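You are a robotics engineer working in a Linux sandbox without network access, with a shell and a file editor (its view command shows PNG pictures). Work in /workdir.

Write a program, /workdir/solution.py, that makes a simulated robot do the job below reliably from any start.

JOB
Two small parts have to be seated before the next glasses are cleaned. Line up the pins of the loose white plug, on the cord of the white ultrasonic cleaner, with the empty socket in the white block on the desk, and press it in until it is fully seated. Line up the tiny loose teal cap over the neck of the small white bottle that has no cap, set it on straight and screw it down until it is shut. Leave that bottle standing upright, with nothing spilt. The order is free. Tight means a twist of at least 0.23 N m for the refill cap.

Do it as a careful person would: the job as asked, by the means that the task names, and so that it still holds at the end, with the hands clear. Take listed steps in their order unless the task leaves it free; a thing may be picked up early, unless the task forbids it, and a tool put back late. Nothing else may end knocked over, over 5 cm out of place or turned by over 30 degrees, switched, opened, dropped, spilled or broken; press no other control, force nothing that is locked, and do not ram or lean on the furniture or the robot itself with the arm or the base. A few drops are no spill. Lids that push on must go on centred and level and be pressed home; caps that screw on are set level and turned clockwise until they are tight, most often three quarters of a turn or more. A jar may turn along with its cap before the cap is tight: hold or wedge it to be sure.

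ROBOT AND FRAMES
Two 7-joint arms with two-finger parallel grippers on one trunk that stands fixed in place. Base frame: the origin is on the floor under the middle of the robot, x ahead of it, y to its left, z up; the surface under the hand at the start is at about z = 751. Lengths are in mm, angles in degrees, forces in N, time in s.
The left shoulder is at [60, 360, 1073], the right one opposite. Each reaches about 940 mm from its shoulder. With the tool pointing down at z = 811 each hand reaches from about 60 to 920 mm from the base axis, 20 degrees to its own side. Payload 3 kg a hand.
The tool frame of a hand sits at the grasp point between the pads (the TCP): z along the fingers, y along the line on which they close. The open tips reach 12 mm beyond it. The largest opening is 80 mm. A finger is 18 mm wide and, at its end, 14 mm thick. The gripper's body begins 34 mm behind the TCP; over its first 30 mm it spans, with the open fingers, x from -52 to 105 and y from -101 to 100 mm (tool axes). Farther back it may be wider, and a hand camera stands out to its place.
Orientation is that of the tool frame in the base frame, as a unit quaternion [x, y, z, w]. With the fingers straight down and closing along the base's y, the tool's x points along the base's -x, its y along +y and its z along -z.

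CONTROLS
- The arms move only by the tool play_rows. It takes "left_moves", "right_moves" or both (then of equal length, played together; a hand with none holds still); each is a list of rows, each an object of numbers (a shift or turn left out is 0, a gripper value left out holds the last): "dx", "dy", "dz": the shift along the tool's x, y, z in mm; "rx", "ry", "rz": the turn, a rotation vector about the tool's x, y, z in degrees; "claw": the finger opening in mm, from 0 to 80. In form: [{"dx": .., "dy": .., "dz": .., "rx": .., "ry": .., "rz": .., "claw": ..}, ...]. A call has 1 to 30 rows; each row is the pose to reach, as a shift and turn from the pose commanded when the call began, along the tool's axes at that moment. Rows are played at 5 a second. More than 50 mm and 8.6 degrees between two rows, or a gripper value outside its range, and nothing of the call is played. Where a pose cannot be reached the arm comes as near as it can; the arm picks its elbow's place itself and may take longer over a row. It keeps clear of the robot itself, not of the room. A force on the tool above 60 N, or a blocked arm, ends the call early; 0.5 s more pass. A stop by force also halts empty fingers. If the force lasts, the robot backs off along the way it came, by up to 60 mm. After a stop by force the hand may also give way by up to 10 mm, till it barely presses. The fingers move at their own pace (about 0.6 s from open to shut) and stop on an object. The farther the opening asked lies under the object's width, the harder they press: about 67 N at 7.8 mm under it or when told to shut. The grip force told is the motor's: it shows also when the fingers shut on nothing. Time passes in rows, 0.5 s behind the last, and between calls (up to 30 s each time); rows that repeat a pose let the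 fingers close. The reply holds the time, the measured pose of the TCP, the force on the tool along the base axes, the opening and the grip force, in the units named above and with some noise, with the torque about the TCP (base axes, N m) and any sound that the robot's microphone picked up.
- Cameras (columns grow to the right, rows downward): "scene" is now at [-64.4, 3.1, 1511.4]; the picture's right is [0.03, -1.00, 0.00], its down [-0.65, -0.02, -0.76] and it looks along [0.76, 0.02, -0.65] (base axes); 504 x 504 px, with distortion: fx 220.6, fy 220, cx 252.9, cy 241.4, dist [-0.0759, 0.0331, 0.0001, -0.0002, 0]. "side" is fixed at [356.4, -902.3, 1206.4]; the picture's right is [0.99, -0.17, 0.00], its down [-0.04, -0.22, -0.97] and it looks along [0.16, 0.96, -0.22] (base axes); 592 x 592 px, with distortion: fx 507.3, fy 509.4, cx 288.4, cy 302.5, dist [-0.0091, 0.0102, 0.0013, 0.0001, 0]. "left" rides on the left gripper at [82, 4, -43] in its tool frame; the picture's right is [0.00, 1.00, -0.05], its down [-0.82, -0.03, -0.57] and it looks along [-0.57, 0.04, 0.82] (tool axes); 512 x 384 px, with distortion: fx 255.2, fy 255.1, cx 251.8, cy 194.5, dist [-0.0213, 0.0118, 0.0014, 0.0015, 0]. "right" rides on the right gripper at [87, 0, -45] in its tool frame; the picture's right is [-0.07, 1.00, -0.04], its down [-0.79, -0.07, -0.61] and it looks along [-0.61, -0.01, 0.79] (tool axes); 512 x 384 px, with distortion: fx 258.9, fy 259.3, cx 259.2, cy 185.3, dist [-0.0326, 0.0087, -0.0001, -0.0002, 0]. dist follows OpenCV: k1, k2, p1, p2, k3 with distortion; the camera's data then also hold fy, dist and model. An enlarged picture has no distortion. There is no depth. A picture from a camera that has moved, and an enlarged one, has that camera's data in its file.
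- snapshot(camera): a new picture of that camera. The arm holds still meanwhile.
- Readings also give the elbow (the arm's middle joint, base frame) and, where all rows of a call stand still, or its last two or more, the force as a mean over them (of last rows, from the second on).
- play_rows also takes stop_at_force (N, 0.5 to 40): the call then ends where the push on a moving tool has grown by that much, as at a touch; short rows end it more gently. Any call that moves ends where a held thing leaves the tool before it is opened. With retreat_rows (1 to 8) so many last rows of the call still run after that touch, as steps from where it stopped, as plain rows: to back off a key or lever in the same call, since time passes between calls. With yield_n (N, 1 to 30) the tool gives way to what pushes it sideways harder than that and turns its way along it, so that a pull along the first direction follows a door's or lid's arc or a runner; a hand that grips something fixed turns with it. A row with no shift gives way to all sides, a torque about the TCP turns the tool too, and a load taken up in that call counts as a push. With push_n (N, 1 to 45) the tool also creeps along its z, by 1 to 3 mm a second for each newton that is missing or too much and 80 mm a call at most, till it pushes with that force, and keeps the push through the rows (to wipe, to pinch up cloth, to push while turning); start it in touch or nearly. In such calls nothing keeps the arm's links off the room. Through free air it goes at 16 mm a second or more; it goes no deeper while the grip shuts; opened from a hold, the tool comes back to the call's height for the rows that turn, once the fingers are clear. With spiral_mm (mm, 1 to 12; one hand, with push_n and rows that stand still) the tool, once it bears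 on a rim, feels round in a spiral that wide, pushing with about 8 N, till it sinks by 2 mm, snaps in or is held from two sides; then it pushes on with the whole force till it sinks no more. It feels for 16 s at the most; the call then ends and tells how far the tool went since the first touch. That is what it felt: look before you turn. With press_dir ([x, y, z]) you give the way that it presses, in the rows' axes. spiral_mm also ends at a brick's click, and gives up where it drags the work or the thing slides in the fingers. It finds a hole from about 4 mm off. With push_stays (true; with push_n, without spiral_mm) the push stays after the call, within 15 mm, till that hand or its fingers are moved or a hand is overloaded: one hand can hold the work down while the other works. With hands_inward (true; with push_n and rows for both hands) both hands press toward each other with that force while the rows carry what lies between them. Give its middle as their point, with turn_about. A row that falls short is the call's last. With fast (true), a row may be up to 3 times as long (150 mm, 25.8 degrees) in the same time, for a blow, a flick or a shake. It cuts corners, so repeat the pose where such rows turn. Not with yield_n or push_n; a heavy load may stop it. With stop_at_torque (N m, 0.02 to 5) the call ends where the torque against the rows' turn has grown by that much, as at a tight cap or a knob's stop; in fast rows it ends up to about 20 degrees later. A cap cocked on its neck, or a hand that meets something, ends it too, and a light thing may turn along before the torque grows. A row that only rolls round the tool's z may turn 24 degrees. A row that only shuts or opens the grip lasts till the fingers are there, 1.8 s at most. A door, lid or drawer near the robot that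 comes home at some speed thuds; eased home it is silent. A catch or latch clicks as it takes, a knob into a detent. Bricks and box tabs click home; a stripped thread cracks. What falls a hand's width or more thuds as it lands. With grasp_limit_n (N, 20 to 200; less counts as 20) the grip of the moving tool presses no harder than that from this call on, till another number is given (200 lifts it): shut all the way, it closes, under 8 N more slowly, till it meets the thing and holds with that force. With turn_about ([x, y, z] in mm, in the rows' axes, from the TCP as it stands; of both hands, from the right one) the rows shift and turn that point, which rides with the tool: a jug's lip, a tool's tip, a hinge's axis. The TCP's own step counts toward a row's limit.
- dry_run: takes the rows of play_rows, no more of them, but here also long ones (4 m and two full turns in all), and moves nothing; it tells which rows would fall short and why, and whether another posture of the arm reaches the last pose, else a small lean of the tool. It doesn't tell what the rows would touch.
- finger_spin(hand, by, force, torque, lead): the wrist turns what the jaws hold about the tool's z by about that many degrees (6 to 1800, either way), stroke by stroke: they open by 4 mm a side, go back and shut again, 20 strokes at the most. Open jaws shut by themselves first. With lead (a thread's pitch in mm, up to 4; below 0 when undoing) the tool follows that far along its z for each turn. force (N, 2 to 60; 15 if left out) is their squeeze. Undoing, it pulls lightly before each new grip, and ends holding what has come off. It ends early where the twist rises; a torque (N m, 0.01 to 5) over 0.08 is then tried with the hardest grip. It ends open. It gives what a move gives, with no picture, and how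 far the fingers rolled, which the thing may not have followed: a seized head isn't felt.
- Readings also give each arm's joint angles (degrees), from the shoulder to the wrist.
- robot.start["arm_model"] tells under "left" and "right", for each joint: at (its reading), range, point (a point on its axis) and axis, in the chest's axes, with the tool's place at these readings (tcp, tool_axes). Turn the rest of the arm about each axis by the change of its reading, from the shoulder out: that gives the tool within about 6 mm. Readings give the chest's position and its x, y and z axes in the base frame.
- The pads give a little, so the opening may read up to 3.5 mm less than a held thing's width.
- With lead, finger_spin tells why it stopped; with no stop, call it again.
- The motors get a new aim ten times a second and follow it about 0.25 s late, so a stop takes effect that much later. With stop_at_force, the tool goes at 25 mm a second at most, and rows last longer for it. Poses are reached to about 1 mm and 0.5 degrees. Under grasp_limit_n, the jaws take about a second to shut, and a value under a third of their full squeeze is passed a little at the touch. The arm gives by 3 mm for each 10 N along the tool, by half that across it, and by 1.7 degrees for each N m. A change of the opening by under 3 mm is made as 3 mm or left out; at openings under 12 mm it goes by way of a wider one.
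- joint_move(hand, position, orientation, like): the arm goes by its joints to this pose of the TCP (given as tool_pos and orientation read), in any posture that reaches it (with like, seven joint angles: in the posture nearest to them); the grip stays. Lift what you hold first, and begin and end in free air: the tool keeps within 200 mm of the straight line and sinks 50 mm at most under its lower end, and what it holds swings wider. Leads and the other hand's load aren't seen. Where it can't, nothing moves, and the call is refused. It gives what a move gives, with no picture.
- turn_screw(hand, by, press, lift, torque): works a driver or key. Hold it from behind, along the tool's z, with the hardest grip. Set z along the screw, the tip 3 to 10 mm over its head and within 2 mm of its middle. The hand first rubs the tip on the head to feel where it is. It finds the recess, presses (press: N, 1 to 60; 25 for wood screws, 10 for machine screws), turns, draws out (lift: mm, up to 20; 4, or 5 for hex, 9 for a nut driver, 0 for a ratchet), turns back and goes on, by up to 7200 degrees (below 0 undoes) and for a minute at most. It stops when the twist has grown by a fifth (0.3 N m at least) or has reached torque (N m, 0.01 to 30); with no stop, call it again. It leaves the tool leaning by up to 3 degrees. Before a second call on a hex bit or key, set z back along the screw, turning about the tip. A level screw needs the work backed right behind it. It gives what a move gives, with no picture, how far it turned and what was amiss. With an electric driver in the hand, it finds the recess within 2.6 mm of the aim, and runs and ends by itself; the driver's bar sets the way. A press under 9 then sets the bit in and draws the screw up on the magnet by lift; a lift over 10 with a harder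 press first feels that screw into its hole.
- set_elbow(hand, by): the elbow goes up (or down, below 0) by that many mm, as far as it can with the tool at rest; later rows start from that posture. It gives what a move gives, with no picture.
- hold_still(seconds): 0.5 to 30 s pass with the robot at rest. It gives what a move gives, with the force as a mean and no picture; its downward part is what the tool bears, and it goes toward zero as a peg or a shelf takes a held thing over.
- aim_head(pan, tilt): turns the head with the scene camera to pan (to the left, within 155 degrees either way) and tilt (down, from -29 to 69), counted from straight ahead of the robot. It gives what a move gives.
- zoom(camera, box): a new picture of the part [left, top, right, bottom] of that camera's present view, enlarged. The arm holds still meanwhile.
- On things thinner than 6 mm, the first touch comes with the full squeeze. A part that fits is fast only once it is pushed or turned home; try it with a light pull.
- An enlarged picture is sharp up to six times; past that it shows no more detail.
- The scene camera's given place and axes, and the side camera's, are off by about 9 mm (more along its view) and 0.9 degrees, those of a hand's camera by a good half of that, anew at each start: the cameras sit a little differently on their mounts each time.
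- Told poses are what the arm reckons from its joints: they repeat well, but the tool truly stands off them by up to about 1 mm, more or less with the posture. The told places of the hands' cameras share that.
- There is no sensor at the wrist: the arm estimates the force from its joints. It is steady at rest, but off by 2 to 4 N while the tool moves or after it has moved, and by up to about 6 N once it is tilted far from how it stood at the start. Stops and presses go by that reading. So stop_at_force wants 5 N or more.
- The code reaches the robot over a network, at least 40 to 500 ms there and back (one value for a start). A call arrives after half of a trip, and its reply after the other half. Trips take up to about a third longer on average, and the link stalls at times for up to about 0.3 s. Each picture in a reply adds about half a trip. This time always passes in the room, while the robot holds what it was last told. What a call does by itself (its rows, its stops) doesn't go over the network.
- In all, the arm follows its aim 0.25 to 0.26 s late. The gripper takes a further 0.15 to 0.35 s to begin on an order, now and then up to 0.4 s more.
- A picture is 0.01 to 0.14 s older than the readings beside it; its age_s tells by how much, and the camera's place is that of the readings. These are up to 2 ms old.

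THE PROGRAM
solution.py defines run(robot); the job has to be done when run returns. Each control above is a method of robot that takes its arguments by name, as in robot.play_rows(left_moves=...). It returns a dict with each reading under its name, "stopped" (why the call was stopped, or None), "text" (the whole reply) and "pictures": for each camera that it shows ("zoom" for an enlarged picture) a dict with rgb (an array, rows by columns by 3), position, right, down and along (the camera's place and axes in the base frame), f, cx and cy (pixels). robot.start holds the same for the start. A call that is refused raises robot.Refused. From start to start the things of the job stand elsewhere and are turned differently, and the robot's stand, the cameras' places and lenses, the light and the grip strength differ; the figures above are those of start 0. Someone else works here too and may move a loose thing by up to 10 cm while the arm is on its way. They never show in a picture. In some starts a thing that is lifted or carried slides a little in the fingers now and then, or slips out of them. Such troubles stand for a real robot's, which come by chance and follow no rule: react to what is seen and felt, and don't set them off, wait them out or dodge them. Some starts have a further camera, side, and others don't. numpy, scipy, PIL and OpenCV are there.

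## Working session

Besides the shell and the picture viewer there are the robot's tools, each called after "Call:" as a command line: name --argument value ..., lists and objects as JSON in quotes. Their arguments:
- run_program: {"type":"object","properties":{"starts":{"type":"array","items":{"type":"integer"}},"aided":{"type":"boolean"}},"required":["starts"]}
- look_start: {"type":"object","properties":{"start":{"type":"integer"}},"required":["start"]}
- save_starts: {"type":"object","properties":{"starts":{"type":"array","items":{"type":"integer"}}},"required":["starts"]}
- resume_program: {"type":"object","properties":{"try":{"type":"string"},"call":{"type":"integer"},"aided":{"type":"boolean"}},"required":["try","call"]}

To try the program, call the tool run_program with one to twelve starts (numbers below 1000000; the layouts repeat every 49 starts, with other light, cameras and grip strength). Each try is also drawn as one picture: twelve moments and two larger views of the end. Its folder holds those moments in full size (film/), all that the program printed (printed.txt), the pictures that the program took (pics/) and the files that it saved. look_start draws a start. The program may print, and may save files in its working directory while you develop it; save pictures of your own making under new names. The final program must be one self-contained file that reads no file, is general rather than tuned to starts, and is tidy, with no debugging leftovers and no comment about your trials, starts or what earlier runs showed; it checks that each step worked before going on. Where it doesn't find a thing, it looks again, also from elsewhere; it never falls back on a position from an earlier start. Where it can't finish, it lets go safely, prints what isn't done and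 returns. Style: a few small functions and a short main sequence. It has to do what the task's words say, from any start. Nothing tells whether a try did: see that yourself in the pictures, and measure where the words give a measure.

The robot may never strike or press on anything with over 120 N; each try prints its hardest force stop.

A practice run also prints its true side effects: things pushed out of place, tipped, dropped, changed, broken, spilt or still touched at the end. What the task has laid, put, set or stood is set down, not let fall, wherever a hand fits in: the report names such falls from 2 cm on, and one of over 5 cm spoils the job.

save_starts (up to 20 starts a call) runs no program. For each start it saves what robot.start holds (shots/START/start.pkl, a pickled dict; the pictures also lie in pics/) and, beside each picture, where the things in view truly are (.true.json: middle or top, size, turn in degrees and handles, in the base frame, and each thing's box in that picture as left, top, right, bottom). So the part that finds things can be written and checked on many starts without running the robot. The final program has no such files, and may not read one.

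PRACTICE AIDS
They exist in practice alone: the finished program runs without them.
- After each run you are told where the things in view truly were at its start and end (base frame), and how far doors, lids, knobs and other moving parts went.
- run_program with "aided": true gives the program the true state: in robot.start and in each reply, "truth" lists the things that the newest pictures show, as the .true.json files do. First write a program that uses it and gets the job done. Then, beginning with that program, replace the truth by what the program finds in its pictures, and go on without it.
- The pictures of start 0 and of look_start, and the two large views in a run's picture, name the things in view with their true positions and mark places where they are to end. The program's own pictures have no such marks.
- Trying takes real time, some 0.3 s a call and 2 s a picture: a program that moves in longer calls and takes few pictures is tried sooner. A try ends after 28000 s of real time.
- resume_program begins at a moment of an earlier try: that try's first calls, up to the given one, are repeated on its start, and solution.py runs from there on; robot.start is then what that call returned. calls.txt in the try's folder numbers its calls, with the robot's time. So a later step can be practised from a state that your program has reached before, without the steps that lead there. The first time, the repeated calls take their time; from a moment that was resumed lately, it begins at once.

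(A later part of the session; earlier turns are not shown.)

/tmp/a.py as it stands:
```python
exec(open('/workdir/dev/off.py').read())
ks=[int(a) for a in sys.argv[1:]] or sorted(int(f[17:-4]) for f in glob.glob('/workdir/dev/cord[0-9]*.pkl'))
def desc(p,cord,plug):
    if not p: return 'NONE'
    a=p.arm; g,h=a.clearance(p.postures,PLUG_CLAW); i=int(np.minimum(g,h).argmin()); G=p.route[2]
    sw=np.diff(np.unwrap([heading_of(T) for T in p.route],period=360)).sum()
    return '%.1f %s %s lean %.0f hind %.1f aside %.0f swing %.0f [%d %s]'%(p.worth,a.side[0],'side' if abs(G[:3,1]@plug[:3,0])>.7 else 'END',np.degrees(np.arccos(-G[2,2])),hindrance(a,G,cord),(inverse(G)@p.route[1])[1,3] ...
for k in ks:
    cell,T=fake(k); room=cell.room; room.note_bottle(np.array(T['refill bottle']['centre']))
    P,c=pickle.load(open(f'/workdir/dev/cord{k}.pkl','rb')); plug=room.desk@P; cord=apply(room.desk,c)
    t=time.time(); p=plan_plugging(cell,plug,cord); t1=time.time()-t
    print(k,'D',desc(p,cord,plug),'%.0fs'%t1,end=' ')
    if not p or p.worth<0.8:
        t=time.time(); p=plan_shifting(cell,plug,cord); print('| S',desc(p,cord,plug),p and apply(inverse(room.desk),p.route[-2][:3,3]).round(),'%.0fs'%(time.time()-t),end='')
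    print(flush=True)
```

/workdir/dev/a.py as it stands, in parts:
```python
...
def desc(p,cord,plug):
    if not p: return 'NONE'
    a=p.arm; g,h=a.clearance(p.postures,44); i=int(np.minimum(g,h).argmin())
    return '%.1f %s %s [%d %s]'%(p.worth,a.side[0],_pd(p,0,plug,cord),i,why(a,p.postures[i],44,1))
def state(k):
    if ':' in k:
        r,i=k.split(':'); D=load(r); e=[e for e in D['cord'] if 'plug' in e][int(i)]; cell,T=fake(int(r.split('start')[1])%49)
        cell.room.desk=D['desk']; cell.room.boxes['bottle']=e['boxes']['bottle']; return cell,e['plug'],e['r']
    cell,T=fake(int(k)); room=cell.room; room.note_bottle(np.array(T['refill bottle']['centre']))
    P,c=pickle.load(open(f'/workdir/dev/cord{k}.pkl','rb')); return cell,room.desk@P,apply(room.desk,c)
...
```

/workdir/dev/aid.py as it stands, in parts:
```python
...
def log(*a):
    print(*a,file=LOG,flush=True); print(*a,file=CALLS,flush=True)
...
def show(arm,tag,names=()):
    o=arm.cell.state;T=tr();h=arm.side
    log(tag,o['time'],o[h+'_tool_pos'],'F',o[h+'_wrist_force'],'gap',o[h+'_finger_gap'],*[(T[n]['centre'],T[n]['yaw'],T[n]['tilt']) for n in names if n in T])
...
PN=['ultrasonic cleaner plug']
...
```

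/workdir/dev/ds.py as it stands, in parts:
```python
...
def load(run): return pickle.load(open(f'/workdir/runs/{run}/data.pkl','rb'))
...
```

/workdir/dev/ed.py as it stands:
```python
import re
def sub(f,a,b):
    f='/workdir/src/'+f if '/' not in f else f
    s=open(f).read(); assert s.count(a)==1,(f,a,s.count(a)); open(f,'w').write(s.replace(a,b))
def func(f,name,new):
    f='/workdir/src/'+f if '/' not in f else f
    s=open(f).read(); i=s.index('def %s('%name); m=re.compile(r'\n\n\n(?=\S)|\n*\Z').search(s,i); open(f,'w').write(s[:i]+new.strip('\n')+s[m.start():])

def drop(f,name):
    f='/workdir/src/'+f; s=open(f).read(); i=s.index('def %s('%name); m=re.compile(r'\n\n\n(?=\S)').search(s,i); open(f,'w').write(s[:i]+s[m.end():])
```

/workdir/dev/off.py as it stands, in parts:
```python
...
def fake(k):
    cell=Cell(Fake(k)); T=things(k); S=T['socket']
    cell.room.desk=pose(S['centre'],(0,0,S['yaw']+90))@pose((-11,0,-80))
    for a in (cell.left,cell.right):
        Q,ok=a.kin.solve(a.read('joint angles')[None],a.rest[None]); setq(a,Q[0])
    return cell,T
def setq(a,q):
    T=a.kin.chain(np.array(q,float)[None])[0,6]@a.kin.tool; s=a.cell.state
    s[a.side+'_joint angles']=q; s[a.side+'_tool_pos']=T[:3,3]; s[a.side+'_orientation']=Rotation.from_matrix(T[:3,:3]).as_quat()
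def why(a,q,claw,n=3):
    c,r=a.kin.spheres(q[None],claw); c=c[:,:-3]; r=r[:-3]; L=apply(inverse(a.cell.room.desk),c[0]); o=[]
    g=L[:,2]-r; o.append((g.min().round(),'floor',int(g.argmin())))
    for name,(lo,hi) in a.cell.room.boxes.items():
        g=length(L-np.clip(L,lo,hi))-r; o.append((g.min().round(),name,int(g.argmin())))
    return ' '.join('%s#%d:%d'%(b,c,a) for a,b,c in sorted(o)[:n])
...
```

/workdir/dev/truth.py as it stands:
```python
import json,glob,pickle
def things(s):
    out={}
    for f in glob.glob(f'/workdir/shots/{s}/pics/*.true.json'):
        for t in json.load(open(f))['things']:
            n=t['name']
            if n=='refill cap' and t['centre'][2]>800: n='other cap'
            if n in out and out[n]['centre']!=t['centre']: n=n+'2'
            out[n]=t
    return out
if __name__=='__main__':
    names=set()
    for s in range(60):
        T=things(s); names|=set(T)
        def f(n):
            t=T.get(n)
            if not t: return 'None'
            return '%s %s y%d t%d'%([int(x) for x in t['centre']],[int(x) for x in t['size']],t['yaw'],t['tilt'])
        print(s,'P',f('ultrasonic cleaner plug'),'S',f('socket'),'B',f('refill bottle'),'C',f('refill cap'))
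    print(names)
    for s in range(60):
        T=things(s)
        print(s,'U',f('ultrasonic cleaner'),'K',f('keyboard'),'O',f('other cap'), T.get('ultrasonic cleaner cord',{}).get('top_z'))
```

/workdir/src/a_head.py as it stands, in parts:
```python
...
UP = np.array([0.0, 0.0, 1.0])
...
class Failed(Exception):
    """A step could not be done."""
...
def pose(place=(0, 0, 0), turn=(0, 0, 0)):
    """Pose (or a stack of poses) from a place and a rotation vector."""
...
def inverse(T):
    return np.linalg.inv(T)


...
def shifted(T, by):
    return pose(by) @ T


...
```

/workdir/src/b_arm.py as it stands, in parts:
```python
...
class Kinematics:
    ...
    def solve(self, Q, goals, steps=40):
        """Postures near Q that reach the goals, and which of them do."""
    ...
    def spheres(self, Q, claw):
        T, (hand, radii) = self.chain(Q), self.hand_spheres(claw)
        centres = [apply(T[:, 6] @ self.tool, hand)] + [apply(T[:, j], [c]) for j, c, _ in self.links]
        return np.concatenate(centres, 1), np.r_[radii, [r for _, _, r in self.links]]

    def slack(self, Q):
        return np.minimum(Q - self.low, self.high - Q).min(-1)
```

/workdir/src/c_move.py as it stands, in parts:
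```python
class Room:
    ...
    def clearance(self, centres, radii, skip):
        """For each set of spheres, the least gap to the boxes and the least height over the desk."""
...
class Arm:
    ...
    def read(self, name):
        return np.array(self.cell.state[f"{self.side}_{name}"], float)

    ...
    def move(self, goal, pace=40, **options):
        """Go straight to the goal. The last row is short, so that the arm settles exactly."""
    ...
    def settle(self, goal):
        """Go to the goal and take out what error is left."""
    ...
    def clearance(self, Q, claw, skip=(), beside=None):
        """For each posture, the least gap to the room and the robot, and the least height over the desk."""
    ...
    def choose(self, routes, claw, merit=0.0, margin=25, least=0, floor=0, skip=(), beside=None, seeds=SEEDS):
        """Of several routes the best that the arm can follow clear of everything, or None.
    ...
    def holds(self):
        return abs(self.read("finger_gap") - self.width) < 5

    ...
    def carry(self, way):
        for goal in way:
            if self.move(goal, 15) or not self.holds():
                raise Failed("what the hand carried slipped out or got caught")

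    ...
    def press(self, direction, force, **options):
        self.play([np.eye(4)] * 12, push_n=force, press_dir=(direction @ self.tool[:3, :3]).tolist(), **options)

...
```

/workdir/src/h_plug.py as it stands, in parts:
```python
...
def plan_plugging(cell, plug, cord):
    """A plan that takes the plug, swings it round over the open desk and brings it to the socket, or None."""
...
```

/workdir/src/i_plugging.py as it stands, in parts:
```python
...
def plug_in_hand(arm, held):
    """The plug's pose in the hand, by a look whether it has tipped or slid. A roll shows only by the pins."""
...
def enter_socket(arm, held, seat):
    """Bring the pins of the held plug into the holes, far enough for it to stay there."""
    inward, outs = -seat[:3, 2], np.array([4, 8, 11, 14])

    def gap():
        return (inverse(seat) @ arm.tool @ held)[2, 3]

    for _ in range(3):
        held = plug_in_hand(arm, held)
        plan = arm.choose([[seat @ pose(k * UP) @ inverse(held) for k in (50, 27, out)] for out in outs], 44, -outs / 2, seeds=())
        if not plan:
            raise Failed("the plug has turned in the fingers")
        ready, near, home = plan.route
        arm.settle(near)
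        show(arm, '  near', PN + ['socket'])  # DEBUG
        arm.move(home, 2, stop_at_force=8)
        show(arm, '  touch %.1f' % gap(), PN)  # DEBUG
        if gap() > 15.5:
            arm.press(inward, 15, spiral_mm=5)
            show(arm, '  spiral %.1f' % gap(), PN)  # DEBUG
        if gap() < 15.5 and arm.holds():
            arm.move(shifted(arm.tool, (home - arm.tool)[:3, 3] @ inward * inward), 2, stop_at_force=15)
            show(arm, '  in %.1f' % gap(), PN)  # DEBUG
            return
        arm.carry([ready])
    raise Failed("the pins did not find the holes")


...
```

```bash
cd /workdir && cp -r src src_bak_077 && cat > /tmp/e.py <<'E'
exec(open('/workdir/dev/ed.py').read())
sub('b_arm.py','''    def slack(self, Q):
        return np.minimum(Q - self.low, self.high - Q).min(-1)''','''    def slack(self, Q):
        """How far postures are from the joints' limits, and from the wrist's dead point, where the elbow swings wildly."""
        return np.minimum(np.minimum(Q - self.low, self.high - Q).min(1), np.hypot(abs(Q[:, 4]) - 90, 2 * Q[:, 5]) / 3)''')
sub('i_plugging.py','''        plan = arm.choose([[seat @ pose(k * UP) @ inverse(held) for k in (50, 27, out)] for out in outs], 44, -outs / 2, seeds=())
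        if not plan:
            raise Failed("the plug has turned in the fingers")
        ready, near, home = plan.route
''','''        routes = [seat @ pose(np.outer((50, 27, out), UP)) @ inverse(held) for out in outs]
        plan = arm.choose(routes, 44, -outs / 2, least=4, floor=-6, seeds=())
        if not plan:
            raise Failed("the plug has turned in the fingers")
        ready, near, home = plan.route
        deepest, _ = arm.kin.solve(plan.postures[-1:], routes[0][-1])
        log('  enter', (inverse(seat) @ home @ held)[2, 3].round(), deepest.round(), arm.clearance(deepest, 44, ["block"]))  # DEBUG
''')
sub('i_plugging.py','''        if gap() > 15.5:
''','''        if gap() > 13.5 and arm.clearance(deepest, 44, ["block"])[0] > 3:
''')
E
python /tmp/e.py; grep -n "slack" src/*.py; cat > /tmp/q.py <<'E'
import sys
ARGS=sys.argv[1:]
__name__='x'
exec(open('/workdir/dev/a.py').read())
for st in ARGS:
    try: cell,plug,cord=state(st)
    except Exception as e: print(st,'--',e); continue
    a=cell.right
    p=plan_plugging(cell,plug,cord)
    if p:
        d,ok=a.kin.solve(p.postures[-1:],shifted(p.route[-1],7*cell.room.desk[:3,0]))
    print(st,desc(p,cord,plug),p and (p.postures[-1].round(),ok,np.round(a.clearance(d,44,['block'])).ravel()),flush=True)
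E
export OMP_NUM_THREADS=1; L=$(ls runs | grep -E '^(070|071|075|069)' | sed 's/$/:-1/'); n=$(echo $L | wc -w); A=$(echo $L | cut -d' ' -f1-16); B=$(echo $L | cut -d' ' -f17-); python /tmp/q.py $A > /tmp/o1 2>&1 & python /tmp/q.py $B > /tmp/o2 2>&1; wait; cat /tmp/o1 /tmp/o2 | sed 's/array//g'
```

```text
src/b_arm.py:61:    def slack(self, Q):
src/c_move.py:135:                ease = np.minimum(ease, 2 * np.minimum(gap_now / margin, 1) + np.minimum(self.kin.slack(postures) / 20, 1))
src/f_find.py:93:def confirm(arm, shape, foot, slack):
src/f_find.py:96:    if share < 0.6 or length(place[:3, 3] - foot) > slack:
069_start263:-1 2.5 r {side l12 r0 h0.0 a0 w192} [9 block#0:34] (([  -1.,   52.,   28.,   93., -131.,   32.,  -56.]), ([ True]), ([39., 65.]))
069_start269:-1 -2.5 r {sideH l34 r-22 h0.0 a-0 w113} [7 shelf end#22:16] (([  6.,  55.,   8.,  77., -83.,  32., -76.]), ([ True]), ([20., 75.]))
069_start277:-1 1.2 r {side l1 r-0 h0.0 a-0 w-286} [9 block#0:36] (([ 33.,  85., -43.,  45., 131.,  -5., 101.]), ([ True]), ([55., 55.]))
069_start282:-1 -0.3 r {side l32 r-0 h1.3 a0 w-278} [9 shelf end#30:14] (([ 59.,  70., -46.,  79., 153.,   3.,  80.]), ([ True]), ([ 7., 65.]))
069_start288:-1 0.2 r {side l16 r22 h0.0 a-0 w215} [9 block#0:18] (([ -32.,   67.,   51.,   88., -146.,   17.,  -82.]), ([ True]), ([40., 65.]))
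070_start294:-1 -0.4 r {side l2 r0 h1.6 a0 w-324} [9 shelf#30:21] (([ 59.,  70., -52.,  86., 145.,  13.,  89.]), ([ True]), ([14., 65.]))
070_start295:-1 2.4 r {side l20 r-0 h0.0 a0 w-112} [9 block#18:22] (([ 18.,  51., -10.,  97.,   3.,  -7.,  10.]), ([ True]), ([36., 45.]))
070_start297:-1 1.5 r {side l1 r-0 h0.0 a0 w241} [2 bottle#11:45] (([   3.,   52.,   17.,   86., -144.,   29.,  -40.]), ([ True]), ([51., 55.]))
070_start298:-1 -0.0 r {side l29 r18 h0.0 a-0 w-240} [9 block#20:15] (([ 10.,  58.,   3.,  74., -32.,  19.,  41.]), ([ True]), ([23., 59.]))
070_start303:-1 0.6 r {sideH l11 r3 h0.0 a0 w80} [0 shelf end#11:23] (([  24.,   79.,  -24.,   51.,   -6.,   -2., -145.]), ([ True]), ([55., 47.]))
070_start307:-1 NONE None
070_start309:-1 1.0 r {side l11 r3 h0.0 a0 w-252} [0 shelf end#11:17] (([ 38.,  86., -42.,  45., 131., -10., 103.]), ([ True]), ([54., 55.]))
070_start311:-1 -0.6 r {side^ l21 r5 h0.0 a0 w-378} [5 shelf#26:33] (([ 48.,  92., -58.,  49., 145.,  -3., 106.]), ([ True]), ([57., 52.]))
071_start307:-1 NONE None
071_start312:-1 2.5 r {side l11 r0 h0.0 a-0 w194} [9 block#0:34] (([  -1.,   52.,   28.,   93., -131.,   32.,  -56.]), ([ True]), ([39., 65.]))
071_start314:-1 0.3 r {side l50 r11 h0.0 a-0 w-242} [8 floor#22:14] (([ 33.,  66., -32.,  88.,   1., -20.,  35.]), ([ True]), ([64., 14.]))
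071_start319:-1 0.4 r {side l20 r-22 h0.0 a0 w166} [9 block#1:18] (([ 40.,  78., -41.,  55., -23.,  20., -98.]), ([ True]), ([42., 65.]))
071_start322:-1 -1.1 r {side l24 r22 h0.0 a-0 w-80} [9 block#1:16] (([ 8., 69., 13., 68., -8., -3., -9.]), ([ True]), ([46., 26.]))
071_start326:-1 -0.1 r {side^ l4 r-0 h0.0 a-0 w-62} [9 block#0:34] (([   5.,   67.,   -6.,   57., -104.,    4.,  -67.]), ([ True]), ([62., 62.]))
071_start331:-1 1.4 r {side l14 r0 h0.0 a0 w-318} [9 block#0:34] (([ 67.,  77., -56.,  83., 141.,  10., 103.]), ([ True]), ([28., 65.]))
071_start337:-1 1.7 r {side l26 r-0 h0.0 a-0 w193} [2 floor#22:23] (([  12.,   48.,    6.,   98., -151.,   50.,  -20.]), ([ True]), ([57., 35.]))
075_start356:-1 -0.9 r {side l27 r-22 h0.0 a0 w214} [9 shelf end#27:7] (([ -3.,  61.,  20.,  71., -77.,  35., -92.]), ([ True]), ([ 1., 84.]))
075_start365:-1 2.4 r {side l15 r-0 h0.0 a0 w-53} [0 shelf end#17:20] (([   1.,   39.,   16.,  109., -143.,   39.,  -31.]), ([ True]), ([48., 55.]))
075_start366:-1 1.7 r {side l2 r0 h0.0 a0 w-2} [0 shelf end#22:17] (([  35.,   93.,  -49.,   38.,   -0.,   -1., -123.]), ([False]), ([57., 18.]))
075_start367:-1 -0.8 r {sideH l16 r0 h0.8 a0 w97} [2 cleaner#20:19] (([  17.,   54.,  -12.,   85.,  -31.,    4., -131.]), ([ True]), ([26., 84.]))
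075_start369:-1 -0.2 r {sideH l29 r11 h0.0 a0 w157} [3 shelf end#27:11] (([   1.,   67.,   14.,   59.,  -38.,   27., -143.]), ([ True]), ([13., 92.]))
075_start370:-1 1.2 r {side l52 r-0 h0.0 a0 w-217} [2 floor#20:21] (([ 45.,  56., -39., 100., -27., -15.,  63.]), ([ True]), ([50., 28.]))
075_start371:-1 2.3 r {side l6 r-0 h0.0 a0 w232} [9 block#1:36] (([  -2.,   73.,   32.,   60., -137.,   26.,  -67.]), ([ True]), ([54., 55.]))
075_start372:-1 1.1 r {side l44 r-0 h0.0 a0 w-226} [9 block#20:29] (([ 50.,  58., -42., 100., -28., -14.,  69.]), ([ True]), ([50., 31.]))
075_start373:-1 1.2 r {side l20 r5 h0.0 a-0 w-259} [4 shelf end#26:24] (([ 40.,  71., -37.,  66., 128.,  -2.,  97.]), ([ True]), ([22., 65.]))
075_start374:-1 0.2 r {sideH l31 r-11 h0.0 a0 w133} [9 shelf end#26:14] (([   7.,   61.,    9.,   69.,  -33.,   21., -145.]), ([ True]), ([13., 92.]))
```

```bash
cd /workdir && cp src_bak_077/b_arm.py src/b_arm.py && cat > /tmp/e.py <<'E'
exec(open('/workdir/dev/ed.py').read())
func('i_plugging.py','enter_socket','''
def enter_socket(arm, held, seat):
    """Bring the pins of the held plug into the holes, far enough for it to stay there.

    A spiral search ends at full depth, so it is only used where the forearm has room for that.
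    """
    outs = np.array([4, 8, 11, 14])

    def gap():
        return (inverse(seat) @ arm.tool @ held)[2, 3]

    for _ in range(3):
        held = plug_in_hand(arm, held)
        routes = [seat @ pose(np.outer((50, 27, out), UP)) @ inverse(held) for out in outs]
        plan = arm.choose(routes, 44, -outs / 2, least=4, floor=-6, seeds=())
        if not plan:
            raise Failed("the plug has turned in the fingers")
        ready, near, home = plan.route
        deepest, _ = arm.kin.solve(plan.postures[-1:], routes[0][-1])
        log('  enter', (inverse(seat) @ home @ held)[2, 3].round(), deepest.round(), arm.clearance(deepest, 44, ["block"]))  # DEBUG
        arm.settle(near)
        show(arm, '  near', PN + ['socket'])  # DEBUG
        arm.move(home, 2, stop_at_force=8)
        show(arm, '  touch %.1f' % gap(), PN)  # DEBUG
        if gap() > 13.5 and arm.clearance(deepest, 44, skip=["block"])[0] > 4:
            arm.press(-seat[:3, 2], 15, spiral_mm=5)
            show(arm, '  spiral %.1f' % gap(), PN)  # DEBUG
        else:
            arm.move(home, 2, stop_at_force=15)
        show(arm, '  in %.1f' % gap(), PN)  # DEBUG
        if gap() < 15 and arm.holds():
            return
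        arm.carry([ready])
    raise Failed("the pins did not find the holes")
''')
E
python /tmp/e.py; grep -n -B3 -A3 "turned in" runs/075_start366/long.txt | cut -c1-200 | head -30; grep -n "in hand" runs/075_start366/log.txt; for r in 054_start206 071_start314; do grep -n -B2 -A1 leant runs/$r/long.txt | cut -c1-260 | head -12; done
```

```text
236-   #215 play_ r 422.9 [749.8, 22.5, 776.0] F [-1.4, 2.0, -1.2] Tz -0.03 0.12 gap 36.1 48.0 [  20.   74.   18.   46.  -17.   64. -169.] {'stop_at_force': 7} 
237-   #216 play_ r 424.5 [749.8, 22.6, 775.9] F [-1.3, 1.8, -0.3] Tz -0.03 0.11 gap 51.9 0.0 [  20.   74.   18.   46.  -17.   64. -169.]  
238-   #217 play_ r 426.8 [752.3, 20.7, 845.9] F [-0.8, 1.8, -1.2] Tz -0.03 0.08 gap 51.9 0.0 [  19.   66.   20.   49.  -17.   68. -169.]  
239:#217 insert_plug FAILED the plug has turned in the fingers
240:TROUBLE plug_in the plug has turned in the fingers
241-   #218 joint r 429.3 [635.7, 16.7, 897.4] F [1.1, 1.6, -0.9] Tz -0.03 0.14 gap 51.9 0.0 [  22.   48.   20.   72.  -24.   80. -153.]  
242-   #219 joint r 431.3 [580.7, -64.9, 945.0] F [0.2, 0.5, 0.0] Tz -0.02 0.2 gap 51.9 0.0 [   7.   33.   29.   92.  -18.   83. -120.]  
243-   #220 joint r 434.0 [566.9, -203.1, 990.5] F [0.3, -0.4, 1.4] Tz 0.04 0.11 gap 51.9 0.0 [ -5.  18.  25. 105. -10.  84. -90.]  
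--
337-   #303 play_ r 594.1 [748.3, 22.3, 774.9] F [-1.3, -0.3, -1.4] Tz 0.12 0.03 gap 36.1 47.7 [  27.   74.    4.   43.   -2.   65. -174.] {'stop_at_force': 7} 
338-   #304 play_ r 595.7 [748.4, 22.3, 775.2] F [-1.3, -0.3, -0.7] Tz 0.1 0.04 gap 51.9 0.0 [  27.   74.    4.   43.   -2.   65. -174.]  
339-   #305 play_ r 597.9 [752.0, 21.2, 845.6] F [-0.4, 0.3, -0.3] Tz 0.12 0.03 gap 51.9 0.1 [  26.   66.    5.   46.   -2.   70. -174.]  
340:#305 insert_plug FAILED the plug has turned in the fingers
341:TROUBLE plug_in the plug has turned in the fingers
342-   #306 joint r 600.5 [658.5, -7.6, 916.1] F [-0.2, 0.3, -0.8] Tz 0.11 0.12 gap 51.9 0.1 [  26.   45.   10.   72.  -14.   78. -172.]  
343-   #307 joint r 602.5 [607.9, -117.3, 998.2] F [1.0, 0.9, -0.6] Tz 0.13 0.17 gap 51.9 0.0 [  20.   26.   10.   92.  -17.   85. -150.]  
344-   #308 joint r 604.4 [558.8, -220.5, 1039.9] F [1.6, -0.4, -1.8] Tz 0.13 0.02 gap 51.9 0.0 [  12.   12.   10.  107.  -16.   88. -121.]  
--
436-   #389 play_ r 761.4 [749.3, 23.7, 775.7] F [-1.0, 1.0, 0.0] Tz 0.06 0.15 gap 37.6 45.0 [  28.   74.    3.   43.   -2.   65. -162.] {'stop_at_force': 7} 
437-   #390 play_ r 762.9 [749.8, 24.1, 775.8] F [-1.8, 1.5, -0.3] Tz 0.04 0.15 gap 51.7 0.2 [  28.   75.    2.   41.   -2.   66. -162.]  
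438-   #391 play_ r 765.0 [751.5, 24.1, 833.1] F [0.7, 0.9, -1.7] Tz -0.01 0.04 gap 51.7 0.0 [  28.   68.    3.   44.   -2.   69. -162.]  
439:#391 insert_plug FAILED the plug has turned in the fingers
440:TROUBLE plug_in the plug has turned in the fingers
441-   #392 joint r 767.5 [644.4, 42.2, 888.4] F [0.5, 0.3, -1.4] Tz 0.02 0.09 gap 51.7 0.2 [  28.   50.   11.   68.  -10.   76. -151.]  
442-   #393 joint r 769.3 [576.7, -19.6, 961.7] F [0.4, 1.7, 0.0] Tz -0.05 0.23 gap 51.7 0.0 [  25.   32.   13.   88.  -12.   82. -129.]  
443-   #394 joint r 771.4 [578.8, -136.8, 1039.3] F [1.5, 0.2, -0.3] Tz -0.08 0.05 gap 51.7 0.0 [  18.   18.   10.   97.  -13.   88. -102.]  
21:  in hand 0.96 [0.76 0.   1.97] [-5.11 -1.31 -0.29]
34:  in hand 0.95 [0.72 1.55 2.42] [-5.09 -0.95 -0.55]
47:  in hand 0.94 [ 0.23 -0.67  1.91] [-5.12  2.99  2.85]
60:  in hand 0.95 [-0.09  1.19  1.74] [-1.66  4.02  1.96]
664-   #562 play_ l 1015.9 [465.2, 94.3, 858.6] F [1.9, -2.1, 1.7] Tz 0.23 0.14 gap 39.6 0.2 [ 13.  41.  28.  98. -20.  97.   5.]  
665-   #563 play_ l 1018.0 [465.2, 94.3, 858.7] F [1.8, -2.2, 1.7] Tz 0.23 0.15 gap 24.4 20.7 [ 13.  41.  28.  98. -20.  97.   5.]  
666:   #564 play_ l 1021.2 [464.9, 94.9, 858.5] F [-1.9, 1.4, 4.2] Tz 0.35 0.35 gap 24.4 20.7 [  6.  34.  45. 119. -60.  87. -20.] {'push_n': 6} ['the left forearm leant on something, up to 16 N']
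667:   #565 play_ l 1023.6 [465.1, 94.8, 858.5] F [2.1, 0.9, 2.9] Tz 0.36 0.3 gap 40.3 0.1 [  6.  34.  45. 119. -60.  87. -20.]  ['the left forearm leant on something, up to 14 N']
668-#565 stroke -0.20 [465.1  94.8 858.5] gap 22 F [-0.2 -2.6  1.6] 
311-   #254 play_ l 451.7 [484.5, 7.2, 857.8] F [2.1, 0.9, -1.7] Tz 0.12 0.11 gap 25.0 22.8 [  8.  55.  38.  80. -11. 101.  28.]  
312-   #255 play_ l 454.8 [485.8, 7.5, 857.2] F [0.8, 3.6, 5.2] Tz 0.03 0.13 gap 25.0 22.7 [ 15.  55.  46.  85. -50. 108.  -8.] {'push_n': 6} 
313:   #256 play_ l 456.7 [485.9, 7.8, 857.3] F [1.8, 1.5, -1.8] Tz 0.15 0.27 gap 39.8 0.1 [ 15.  55.  46.  85. -50. 108.  -8.]  ['the left forearm leant on something, up to 7 N']
314-#256 stroke -0.02 [485.9   7.8 857.3] gap 22 F [ 2.3 -0.6  1.3] 
--
318-   #260 play_ l 464.1 [484.4, 7.6, 857.7] F [3.0, 0.5, -1.5] Tz -0.05 0.34 gap 39.8 0.1 [  4.  58.  44.  80. -15. 102.  31.]  
319-   #261 play_ l 466.0 [484.2, 7.5, 857.8] F [3.1, -0.6, -1.0] Tz -0.31 0.35 gap 25.0 19.4 [  4.  58.  44.  80. -16. 102.  31.]  
320:   #262 play_ l 468.9 [485.3, 8.7, 857.4] F [2.2, 3.7, 5.8] Tz 0.22 0.17 gap 25.0 18.7 [ 14.  55.  46.  86. -50. 108.  -7.] {'push_n': 6} ['the left forearm leant on something, up to 4 N']
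321:   #263 play_ l 470.9 [485.6, 8.6, 857.5] F [1.9, 2.2, -2.7] Tz 0.24 0.13 gap 39.8 0.1 [ 14.  55.  46.  86. -50. 108.  -8.]  ['the left forearm leant on something, up to 4 N']
322-#263 stroke -0.04 [485.6   8.6 857.5] gap 22 F [0.9 0.  1.9] 
```

```bash
cd /workdir && grep -E "^   #[0-9]+ (play_|joint) r" runs/054_start206/long.txt | awk -F'#' '{split($2,a," "); if (a[1]<564) print}' | tail -1 | cut -c1-200; grep -E "^   #[0-9]+ (play_|joint) r" runs/071_start314/long.txt | awk -F'#' '{split($2,a," "); if (a[1]<256) print}' | tail -1| cut -c1-200; grep -h "plan_screwing" runs/054_start206/log.txt runs/071_start314/log.txt; grep -E "^   #(5[3-7][0-9]) " runs/054_start206/long.txt | cut -c1-170 | sed -n 1,50p
```

```text
   #546 play_ r 985.7 [461.8, 96.6, 801.4] F [-0.1, -1.8, 0.8] Tz 0.06 0.24 gap 39.9 41.5 [ 67.  50.   0. 100. -79.  83. -29.]  
   #241 play_ r 426.5 [484.5, 7.9, 800.1] F [2.6, 0.2, 2.7] Tz -0.21 0.08 gap 40.2 39.0 [ 45.  46.  16. 107. -76.  87. -26.]  
#532 plan_screwing Plan(2.83 right [ 71.  43.   4. 102. -74.  90. -33.] [461.8  96.  802. ] z[ 0.85 -0.49 -0.21] h-30) | Plan(3.47 left [ 25.  43.  15.  85. -14. 104.  -1.] [464.4  94.6 852.3] z[ 0.2   0.74 -0.64] h75)  
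#228 plan_screwing Plan(2.57 right [ 47.  39.  21. 106. -72.  94. -31.] [491.3   8.9 799.1] z[ 0.66 -0.66 -0.34] h-45) | Plan(3.48 left [ 14.  64.  38.  55. -14. 116.  27.] [493.3   6.9 856.1] z[-0.13  0.75 -0.64] h100)  
   #530 zoom right
   #531 zoom right
   #532 zoom right
   #533 play_ r 962.3 [364.4, -94.9, 1119.7] F [0.0, -2.8, -1.1] Tz 0.15 0.09 gap 70.3 0.1 [ 13. -21.  12. 134.  33.  84.   1.]  
   #534 joint r 964.6 [346.5, -34.1, 1085.6] F [1.0, -2.7, 0.1] Tz 0.19 -0.1 gap 70.3 0.1 [ 30.  -5.  14. 120.   9.  90.  -4.]  
   #535 joint r 966.7 [382.2, -11.9, 1017.3] F [0.5, -3.9, 0.5] Tz 0.04 0.1 gap 70.3 0.0 [ 48.   9.  14. 118. -34.  89. -15.]  
   #536 joint r 968.3 [428.5, 49.8, 945.0] F [-0.3, -3.3, 0.5] Tz 0.12 0.12 gap 70.3 0.1 [ 58.  27.   8. 109. -57.  90. -29.]  
   #537 joint r 970.0 [403.3, 129.0, 867.7] F [1.1, -1.9, 1.0] Tz 0.07 0.25 gap 70.3 0.1 [ 71.  43.   4. 102. -74.  90. -33.]  
   #538 zoom right
   #539 play_ r 972.6 [417.4, 122.0, 823.4] F [0.4, -2.2, 0.6] Tz 0.06 0.41 gap 70.3 0.1 [ 70.  48.   3. 100. -75.  88. -31.]  
   #540 zoom right
   #541 play_ r 977.5 [462.1, 96.4, 801.3] F [0.2, -2.5, 0.6] Tz 0.06 0.32 gap 70.3 0.0 [ 66.  50.   0. 100. -78.  84. -30.] {'stop_at_force': 12} 
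   #542 play_ r 978.6 [462.1, 96.4, 802.4] F [-0.1, -1.6, 0.8] Tz 0.06 0.31 gap 70.3 0.1 [ 66.  50.   0. 100. -78.  83. -30.]  
   #543 play_ r 980.2 [462.3, 96.6, 801.3] F [-0.1, -2.1, -0.2] Tz 0.06 0.33 gap 70.3 0.0 [ 66.  50.   1. 100. -79.  83. -30.]  
   #544 play_ r 981.7 [461.8, 95.5, 802.0] F [0.3, -1.5, 1.0] Tz 0.05 0.23 gap 70.3 0.0 [ 66.  50.   0. 100. -78.  83. -29.]  
   #545 play_ r 983.4 [461.9, 96.7, 801.6] F [0.0, -1.8, 0.1] Tz 0.05 0.19 gap 70.3 0.0 [ 66.  50.   0. 100. -79.  83. -29.]  
   #546 play_ r 985.7 [461.8, 96.6, 801.4] F [-0.1, -1.8, 0.8] Tz 0.06 0.24 gap 39.9 41.5 [ 67.  50.   0. 100. -79.  83. -29.]  
   #547 play_ l 987.3 [400.6, 479.6, 1200.0] F [2.2, -1.0, 0.0] Tz 0.05 0.25 gap 39.9 0.0 [ -6. -36. -10. 134.  -6.  83. -14.]  
   #548 joint l 990.2 [473.5, 344.6, 1161.1] F [1.8, -0.3, 2.1] Tz 0.28 0.3 gap 39.9 0.0 [ 12. -24.  -6. 129.  -8.  79.  -8.]  
   #549 joint l 991.9 [486.2, 183.0, 1110.3] F [3.8, -0.6, 0.9] Tz 0.23 0.33 gap 39.9 0.1 [ 21.  -9.   5. 121.  -8.  81.  -9.]  
   #550 joint l 993.7 [478.5, 76.5, 1006.1] F [2.4, -1.9, 2.8] Tz 0.18 0.23 gap 39.9 0.0 [ 28.  14.  12. 108. -13.  88.  -7.]  
   #551 joint l 995.6 [496.5, 61.9, 891.1] F [3.3, 0.0, 3.3] Tz 0.37 0.16 gap 39.9 0.0 [ 25.  42.  15.  85. -14. 104.  -1.]  
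   #552 zoom left
   #553 play_ l 999.6 [465.2, 94.8, 858.8] F [3.1, -1.3, 3.8] Tz 0.28 0.17 gap 39.9 0.0 [ 23.  38.  15.  98. -14.  95.  -0.] {'stop_at_force': 12} 
   #554 play_ l 1000.7 [465.4, 93.4, 859.9] F [3.1, -1.1, 3.7] Tz 0.2 0.17 gap 39.9 0.0 [ 23.  38.  15.  98. -14.  95.  -0.]  
   #555 play_ l 1002.2 [465.2, 93.7, 859.5] F [3.2, -1.2, 2.6] Tz 0.19 0.17 gap 39.9 0.0 [ 23.  38.  15.  98. -14.  95.  -0.]  
   #556 play_ l 1004.3 [465.5, 93.7, 859.7] F [3.6, -1.3, 2.5] Tz 0.22 0.17 gap 24.4 20.1 [ 23.  38.  15.  98. -14.  96.  -0.]  
   #557 play_ l 1007.3 [464.9, 93.3, 859.3] F [1.9, 1.9, 6.6] Tz 0.23 0.14 gap 24.4 19.3 [ 17.  32.  32. 116. -51.  85. -20.] {'push_n': 6} ["left hand out of reach, appr
   #558 play_ l 1008.8 [465.0, 93.3, 859.2] F [2.1, 1.1, 3.3] Tz 0.22 0.14 gap 39.6 0.1 [ 17.  32.  32. 116. -51.  85. -20.]  
   #559 play_ l 1011.4 [465.6, 94.4, 858.2] F [2.6, -4.1, 1.7] Tz 0.11 0.2 gap 39.6 0.1 [ 14.  40.  26.  98. -19.  97.   4.]  
   #560 play_ l 1012.9 [464.9, 94.6, 859.4] F [2.8, -3.3, 1.9] Tz 0.15 0.21 gap 39.6 0.0 [ 14.  40.  26.  98. -19.  97.   4.]  
   #561 play_ l 1014.4 [465.6, 93.3, 859.3] F [3.0, -2.2, 1.9] Tz 0.12 0.23 gap 39.6 0.0 [ 14.  41.  26.  97. -19.  98.   4.]  
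   #562 play_ l 1015.9 [465.2, 94.3, 858.6] F [1.9, -2.1, 1.7] Tz 0.23 0.14 gap 39.6 0.2 [ 13.  41.  28.  98. -20.  97.   5.]  
   #563 play_ l 1018.0 [465.2, 94.3, 858.7] F [1.8, -2.2, 1.7] Tz 0.23 0.15 gap 24.4 20.7 [ 13.  41.  28.  98. -20.  97.   5.]  
   #564 play_ l 1021.2 [464.9, 94.9, 858.5] F [-1.9, 1.4, 4.2] Tz 0.35 0.35 gap 24.4 20.7 [  6.  34.  45. 119. -60.  87. -20.] {'push_n': 6} ['the left forearm leant on s
   #565 play_ l 1023.6 [465.1, 94.8, 858.5] F [2.1, 0.9, 2.9] Tz 0.36 0.3 gap 40.3 0.1 [  6.  34.  45. 119. -60.  87. -20.]  ['the left forearm leant on something, up to 
   #566 play_ l 1026.3 [465.7, 93.4, 858.0] F [3.0, -2.5, 2.1] Tz 0.2 0.27 gap 40.3 0.0 [  4.  45.  38.  98. -25.  99.  10.]  
   #567 play_ l 1027.8 [465.2, 93.6, 859.5] F [2.8, -2.0, 1.6] Tz 0.16 0.27 gap 40.3 0.0 [  4.  45.  38.  97. -25.  99.   9.]  
   #568 play_ l 1029.3 [464.7, 93.7, 858.1] F [4.2, -1.6, 1.3] Tz 0.36 0.27 gap 40.3 0.1 [  4.  45.  38.  97. -25. 100.   9.]  
   #569 play_ l 1030.9 [465.6, 94.5, 858.6] F [3.4, -1.7, 1.0] Tz 0.26 0.27 gap 40.3 0.2 [  4.  45.  38.  97. -26. 100.  10.]  
   #570 play_ l 1033.0 [465.5, 94.3, 858.6] F [3.1, -1.8, 0.8] Tz 0.22 0.27 gap 24.4 18.3 [  4.  45.  38.  97. -26. 100.  10.]  
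   #571 play_ l 1035.8 [465.2, 94.0, 858.2] F [2.8, -0.3, 6.1] Tz 0.52 0.14 gap 24.4 17.8 [  4.  36.  47. 119. -61.  89. -19.] {'push_n': 6} 
   #572 play_ l 1037.8 [465.1, 94.1, 858.2] F [2.9, -0.9, 2.5] Tz 0.48 0.2 gap 40.3 0.1 [  4.  36.  47. 119. -62.  88. -19.]  
   #573 play_ l 1040.5 [465.5, 94.2, 856.7] F [4.2, -1.7, 2.3] Tz 0.36 0.14 gap 40.3 0.0 [  2.  46.  40.  97. -26. 100.  11.]  
   #574 play_ l 1042.0 [465.1, 93.9, 859.2] F [4.4, -1.5, 2.5] Tz 0.38 0.13 gap 40.3 0.1 [  2.  46.  40.  97. -26. 100.  10.]  
   #575 play_ l 1043.5 [465.4, 93.8, 858.2] F [4.9, -1.5, 1.7] Tz 0.37 0.12 gap 40.3 0.1 [  3.  46.  40.  97. -27. 100.  10.]  
   #576 play_ l 1045.0 [465.4, 94.2, 858.4] F [4.1, -2.3, 2.5] Tz 0.21 0.13 gap 40.3 0.0 [  2.  46.  40.  97. -26. 100.  10.]  
   #577 play_ l 1047.5 [465.5, 94.2, 858.4] F [4.3, -2.1, 2.4] Tz 0.23 0.11 gap 24.4 20.4 [  2.  46.  40.  97. -26. 100.  10.]  
   #578 play_ l 1050.3 [465.2, 93.9, 857.8] F [2.9, 0.7, 5.9] Tz 0.25 0.18 gap 24.4 19.9 [  6.  35.  45. 119. -60.  88. -20.] {'push_n': 6} 
   #579 play_ l 1052.2 [465.1, 93.9, 857.8] F [3.4, -0.1, 2.0] Tz 0.25 0.18 gap 40.3 0.0 [  6.  35.  45. 119. -60.  87. -20.]  
```

```bash
cd /workdir && grep -E "^   #(557|564) " runs/054_start206/long.txt | cut -c130-500; cat > /tmp/q.py <<'E'
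__name__='x'
exec(open('/workdir/dev/a.py').read())
import re
for run,qr,Qs in (('054_start206',[67,50,0,100,-79,83,-29],[[17,32,32,116,-51,85,-20],[6,34,45,119,-60,87,-20],[4,36,47,119,-61,89,-19]]),('071_start314',[45,46,16,107,-76,87,-26],[[15,55,46,85,-50,108,-8],[8,55,38,80,-11,101,28]])):
    D=load(run); cell,T=fake(int(run.split('start')[1])%49); cell.room.desk=D['desk']; setq(cell.right,np.array(qr,float)); a=cell.left
    for q in Qs:
        q=np.array(q,float); c,r=a.kin.spheres(q[None],40); o,s=cell.right.kin.spheres(np.array([qr],float),60)
        d=cdist(c[0],o[0])-s-r[:,None]; i=np.unravel_index(d.argmin(),d.shape)
        print(q,why(a,q,40),a.clearance(q[None],40),'apart',d.min().round(),i,'links',c[0,26:35].round().tolist())
E
OMP_NUM_THREADS=1 python /tmp/q.py; grep -c leant runs/0[5-7]*/long.txt | grep -v ':0'; ls runs/071_start314/film
```

```text
ush_n': 6} ["left hand out of reach, approached as far as the arm can: row 8 (row 8: the arm would meet the robot's body; short by 0.0 mm and 1.0 degrees)"]
push_n': 6} ['the left forearm leant on something, up to 16 N']
[ 17.  32.  32. 116. -51.  85. -20.] cleaner#0:42 floor#20:100 shelf#30:166 (array([18.19]), array([99.74])) apart 18.0 (np.int64(1), np.int64(22)) links [[390.0, 10.0, 935.0], [443.0, -51.0, 978.0], [437.0, -93.0, 1013.0], [420.0, -7.0, 1053.0], [482.0, -2.0, 1070.0], [486.0, 40.0, 1130.0], [463.0, 74.0, 1175.0], [409.0, 106.0, 1211.0], [355.0, 137.0, 1247.0]]
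[  6.  34.  45. 119. -60.  87. -20.] cleaner#0:51 floor#18:106 shelf#17:177 (array([13.61]), array([105.95])) apart 14.0 (np.int64(1), np.int64(22)) links [[379.0, 17.0, 941.0], [424.0, -50.0, 985.0], [412.0, -90.0, 1021.0], [406.0, -2.0, 1059.0], [468.0, -5.0, 1076.0], [478.0, 39.0, 1135.0], [460.0, 77.0, 1178.0], [411.0, 118.0, 1212.0], [362.0, 158.0, 1246.0]]
[  4.  36.  47. 119. -61.  89. -19.] cleaner#0:48 floor#20:99 shelf#30:178 (array([14.01]), array([99.01])) apart 14.0 (np.int64(4), np.int64(22)) links [[377.0, 21.0, 935.0], [424.0, -46.0, 977.0], [413.0, -87.0, 1013.0], [407.0, -0.0, 1053.0], [471.0, -3.0, 1068.0], [482.0, 41.0, 1126.0], [465.0, 81.0, 1168.0], [417.0, 122.0, 1203.0], [369.0, 163.0, 1238.0]]
[ 15.  55.  46.  85. -50. 108.  -8.] floor#20:100 cleaner#10:110 shelf#30:201 (array([19.88]), array([99.52])) apart 20.0 (np.int64(1), np.int64(22)) links [[441.0, -97.0, 939.0], [511.0, -138.0, 983.0], [518.0, -179.0, 1019.0], [492.0, -97.0, 1060.0], [555.0, -80.0, 1067.0], [558.0, -17.0, 1105.0], [535.0, 29.0, 1135.0], [480.0, 68.0, 1162.0], [426.0, 107.0, 1189.0]]
[  8.  55.  38.  80. -11. 101.  28.] cleaner#17:81 floor#20:98 shelf#28:106 (array([19.79]), array([98.31])) apart 20.0 (np.int64(22), np.int64(22)) links [[547.0, -85.0, 938.0], [618.0, -45.0, 981.0], [657.0, -60.0, 1017.0], [598.0, 7.0, 1051.0], [636.0, 54.0, 1027.0], [615.0, 118.0, 1056.0], [581.0, 153.0, 1092.0], [527.0, 165.0, 1138.0], [474.0, 178.0, 1185.0]]
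runs/054_start206/long.txt:2
runs/069_start282/long.txt:4
runs/071_start314/long.txt:3
runs/075_start373/long.txt:4
00_0s.png
01_21s.png
02_58s.png
03_84s.png
04_101s.png
05_155s.png
06_192s.png
07_269s.png
08_337s.png
09_422s.png
10_581s.png
11_624s.png
```

```bash
cd /workdir && cat > /tmp/q.py <<'E'
__name__='x'
exec(open('/workdir/dev/a.py').read())
import re
for run,qr,Qs in (('054_start206',[67,50,0,100,-79,83,-29],[[17,32,32,116,-51,85,-20],[6,34,45,119,-60,87,-20],[4,36,47,119,-61,89,-19],[13,41,28,98,-20,97,5]]),('071_start314',[45,46,16,107,-76,87,-26],[[15,55,46,85,-50,108,-8],[8,55,38,80,-11,101,28]])):
    D=load(run); cell,T=fake(int(run.split('start')[1])%49); cell.room.desk=D['desk']; setq(cell.right,np.array(qr,float)); a=cell.left
    for q in Qs:
        q=np.array(q,float); c,r=a.kin.spheres(q[None],40); o,s=cell.right.kin.spheres(np.array([qr],float),60)
        d=(cdist(c[0],o[0])-s-r[:,None])[29:]; i=np.unravel_index(d.argmin(),d.shape)
        print(q,'apart',d.min().round(),29+i[0],i[1],c[0,29+i[0]].round(),o[0,i[1]].round())
    print(o[0,27:].round().tolist())
E
OMP_NUM_THREADS=1 python /tmp/q.py
```

```text
[ 17.  32.  32. 116. -51.  85. -20.] apart 63.0 34 34 [ 355.  137. 1247.] [ 230.   39. 1138.]
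[  6.  34.  45. 119. -60.  87. -20.] apart 69.0 29 33 [ 406.   -2. 1059.] [ 221.   38. 1067.]
[  4.  36.  47. 119. -61.  89. -19.] apart 71.0 29 33 [ 407.   -0. 1053.] [ 221.   38. 1067.]
[ 13.  41.  28.  98. -20.  97.   5.] apart 87.0 40 28 [ 60. 360. 793.] [254. 218. 855.]
[[301.0, 192.0, 844.0], [254.0, 218.0, 855.0], [278.0, 154.0, 922.0], [245.0, 108.0, 890.0], [220.0, 60.0, 939.0], [212.0, 38.0, 995.0], [221.0, 38.0, 1067.0], [230.0, 39.0, 1138.0], [216.0, 7.0, 1199.0], [175.0, -88.0, 1213.0], [118.0, -224.0, 1143.0], [60.0, -360.0, 1073.0], [60.0, -360.0, 933.0], [60.0, -360.0, 793.0]]
[ 15.  55.  46.  85. -50. 108.  -8.] apart 49.0 34 34 [ 426.  107. 1189.] [ 306.  -22. 1158.]
[  8.  55.  38.  80. -11. 101.  28.] apart 117.0 29 22 [ 598.    7. 1051.] [462.  24. 910.]
[[354.0, 135.0, 861.0], [317.0, 171.0, 881.0], [335.0, 100.0, 942.0], [287.0, 66.0, 916.0], [261.0, 19.0, 967.0], [260.0, -6.0, 1022.0], [283.0, -14.0, 1090.0], [306.0, -22.0, 1158.0], [298.0, -56.0, 1218.0], [244.0, -144.0, 1236.0], [152.0, -252.0, 1154.0], [60.0, -360.0, 1073.0], [60.0, -360.0, 933.0], [60.0, -360.0, 793.0]]
```

View /workdir/runs/071_start314/film/10_581s.png

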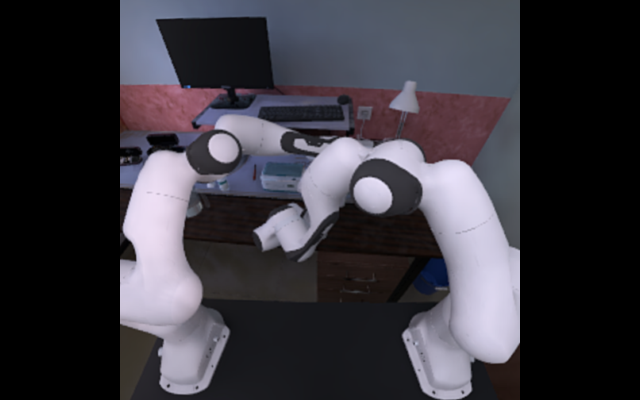

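```bash
cd /workdir && cat dev/ov.py | head -30; grep -E " l 5(7[5-9]|8[0-4])\." runs/071_start314/long.txt | cut -c1-150; grep -E "^   #[0-9]+ (play_|joint) r" runs/071_start314/long.txt | awk '$4<582' | tail -1 | cut -c1-150; ls runs/071_start314/pics | head -20; ls runs/054_start206/pics | head -8; ls runs/054_start206/film
```

```text
import sys,json,cv2,numpy as np,itertools
sys.path.insert(0,'dev')
from truth import *; from layout import frame; from mont import mont
BOX={'shelf':((-75,235),(95,1000),(255,276)),'beam':((-75,235),(70,95),(236,276)),'block':((8,70),(-52,52),(0,128)),
'cleaner':((-250,-124),(292,498),(0,98)),'leg':((50,200),(70,95),(0,30)),'lamp':((-80,70),(-230,-80),(300,456)),'mat':((-295,240),(50,1200),(0,2)),'desk':((-560,250),(-330,1400),(-1,0)),
'glasses':((-60,95),(225,378),(0,46)),'pc':((130,260),(400,600),(0,170))}
def cam(f):
    c=json.load(open(f[:-4]+'.json')); return c
def pr(c,P):
    R=np.array([c['right'],c['down'],c['along']]); d=(P-c['position'])@R.T
    x=d[:,:2]/np.maximum(d[:,2:],1); r2=(x**2).sum(1,keepdims=True); k=c.get('dist',[0,0])
    x=x*(1+k[0]*r2+k[1]*r2**2)
    return x*[c['f'],c.get('fy',c['f'])]+[c['cx'],c['cy']],(d[:,2]>20)&(r2[:,0]<3)
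def draw(s,f,sc=1.5):
    o,R=frame(things(s)['socket']); o=o+R@[-11,0,-80]
    im=cv2.imread(f); im=cv2.resize((255*(im/255.)**.6).astype(np.uint8),None,fx=sc,fy=sc); c=cam(f)
    for n,b in BOX.items():
        V=np.array(list(itertools.product(*b)),float)
        for i,j in itertools.combinations(range(8),2):
            if bin(i^j).count('1')==1:
                u,ok=pr(c,np.linspace(V[i],V[j],30)@R.T+o)
                cv2.polylines(im,[(u[ok]*sc).astype(np.int32)],False,(0,255,0),1)
    return im
if __name__=='__main__':
    mont([draw(0,'runs/008_start0/pics/%s.png'%n,1.2) for n in('025_right','028_right','030_right','003_side')]+[draw(0,'runs/006_start0/pics/008_zoom.png',1.2),draw(2,'shots/2/pics/000_side.png',1.2)],'/tmp/a.png',3)
   #314 play_ l 575.0 [484.2, 7.8, 855.1] F [2.9, -1.8, 0.5] Tz -0.29 0.15 gap 24.6 39.3 [  3.  59.  46.  79. -17. 103.  32.]  
   #315 play_ l 576.1 [484.2, 7.8, 855.1] F [1.2, -1.7, -0.4] Tz -0.23 0.05 gap 24.6 39.0 [  3.  60.  46.  79. -18. 103.  32.]  
   #316 play_ l 577.3 [484.0, 7.8, 855.1] F [2.7, -1.2, -0.9] Tz -0.01 0.03 gap 24.6 39.1 [  4.  60.  46.  79. -18. 103.  32.]  
   #317 play_ l 578.4 [483.9, 7.7, 855.1] F [2.4, -0.8, -1.5] Tz 0.12 0.02 gap 24.6 38.9 [  4.  60.  46.  78. -18. 104.  31.]  
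   #318 play_ l 579.5 [483.9, 7.9, 855.1] F [3.4, -0.5, -0.8] Tz 0.28 0.01 gap 24.6 39.0 [  4.  60.  46.  78. -19. 104.  30.]  
   #319 play_ l 580.7 [483.9, 7.8, 855.1] F [2.9, 0.2, -2.3] Tz 0.17 0.02 gap 24.6 38.5 [  5.  60.  45.  78. -20. 105.  30.]  
   #320 play_ l 581.8 [483.9, 7.7, 855.1] F [3.9, 0.0, -1.0] Tz 0.28 -0.19 gap 24.6 39.1 [  5.  60.  45.  77. -20. 105.  29.]  
   #321 play_ l 582.9 [484.0, 7.6, 855.1] F [3.6, 1.3, -0.5] Tz 0.27 -0.43 gap 24.6 39.3 [  6.  60.  45.  77. -20. 106.  28.]  
   #322 play_ l 584.5 [484.0, 7.6, 855.1] F [1.7, 0.4, -1.2] Tz -0.1 0.09 gap 40.6 0.0 [  6.  60.  45.  77. -21. 106.  28.]  
   #241 play_ r 426.5 [484.5, 7.9, 800.1] F [2.6, 0.2, 2.7] Tz -0.21 0.08 gap 40.2 39.0 [ 45.  46.  16. 107. -76.  87. -26.]  
000_left.json
000_left.png
000_right.json
000_right.png
000_scene.json
000_scene.png
000_side.json
000_side.png
005_scene.json
005_scene.png
006_zoom.json
006_zoom.png
011_zoom.json
011_zoom.png
014_zoom.json
014_zoom.png
021_zoom.json
021_zoom.png
027_zoom.json
027_zoom.png
000_left.json
000_left.png
000_right.json
000_right.png
000_scene.json
000_scene.png
000_side.json
000_side.png
00_0s.png
01_32s.png
02_80s.png
03_113s.png
04_192s.png
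05_267s.png
06_426s.png
07_586s.png
08_727s.png
09_852s.png
10_1050s.png
11_1197s.png
```

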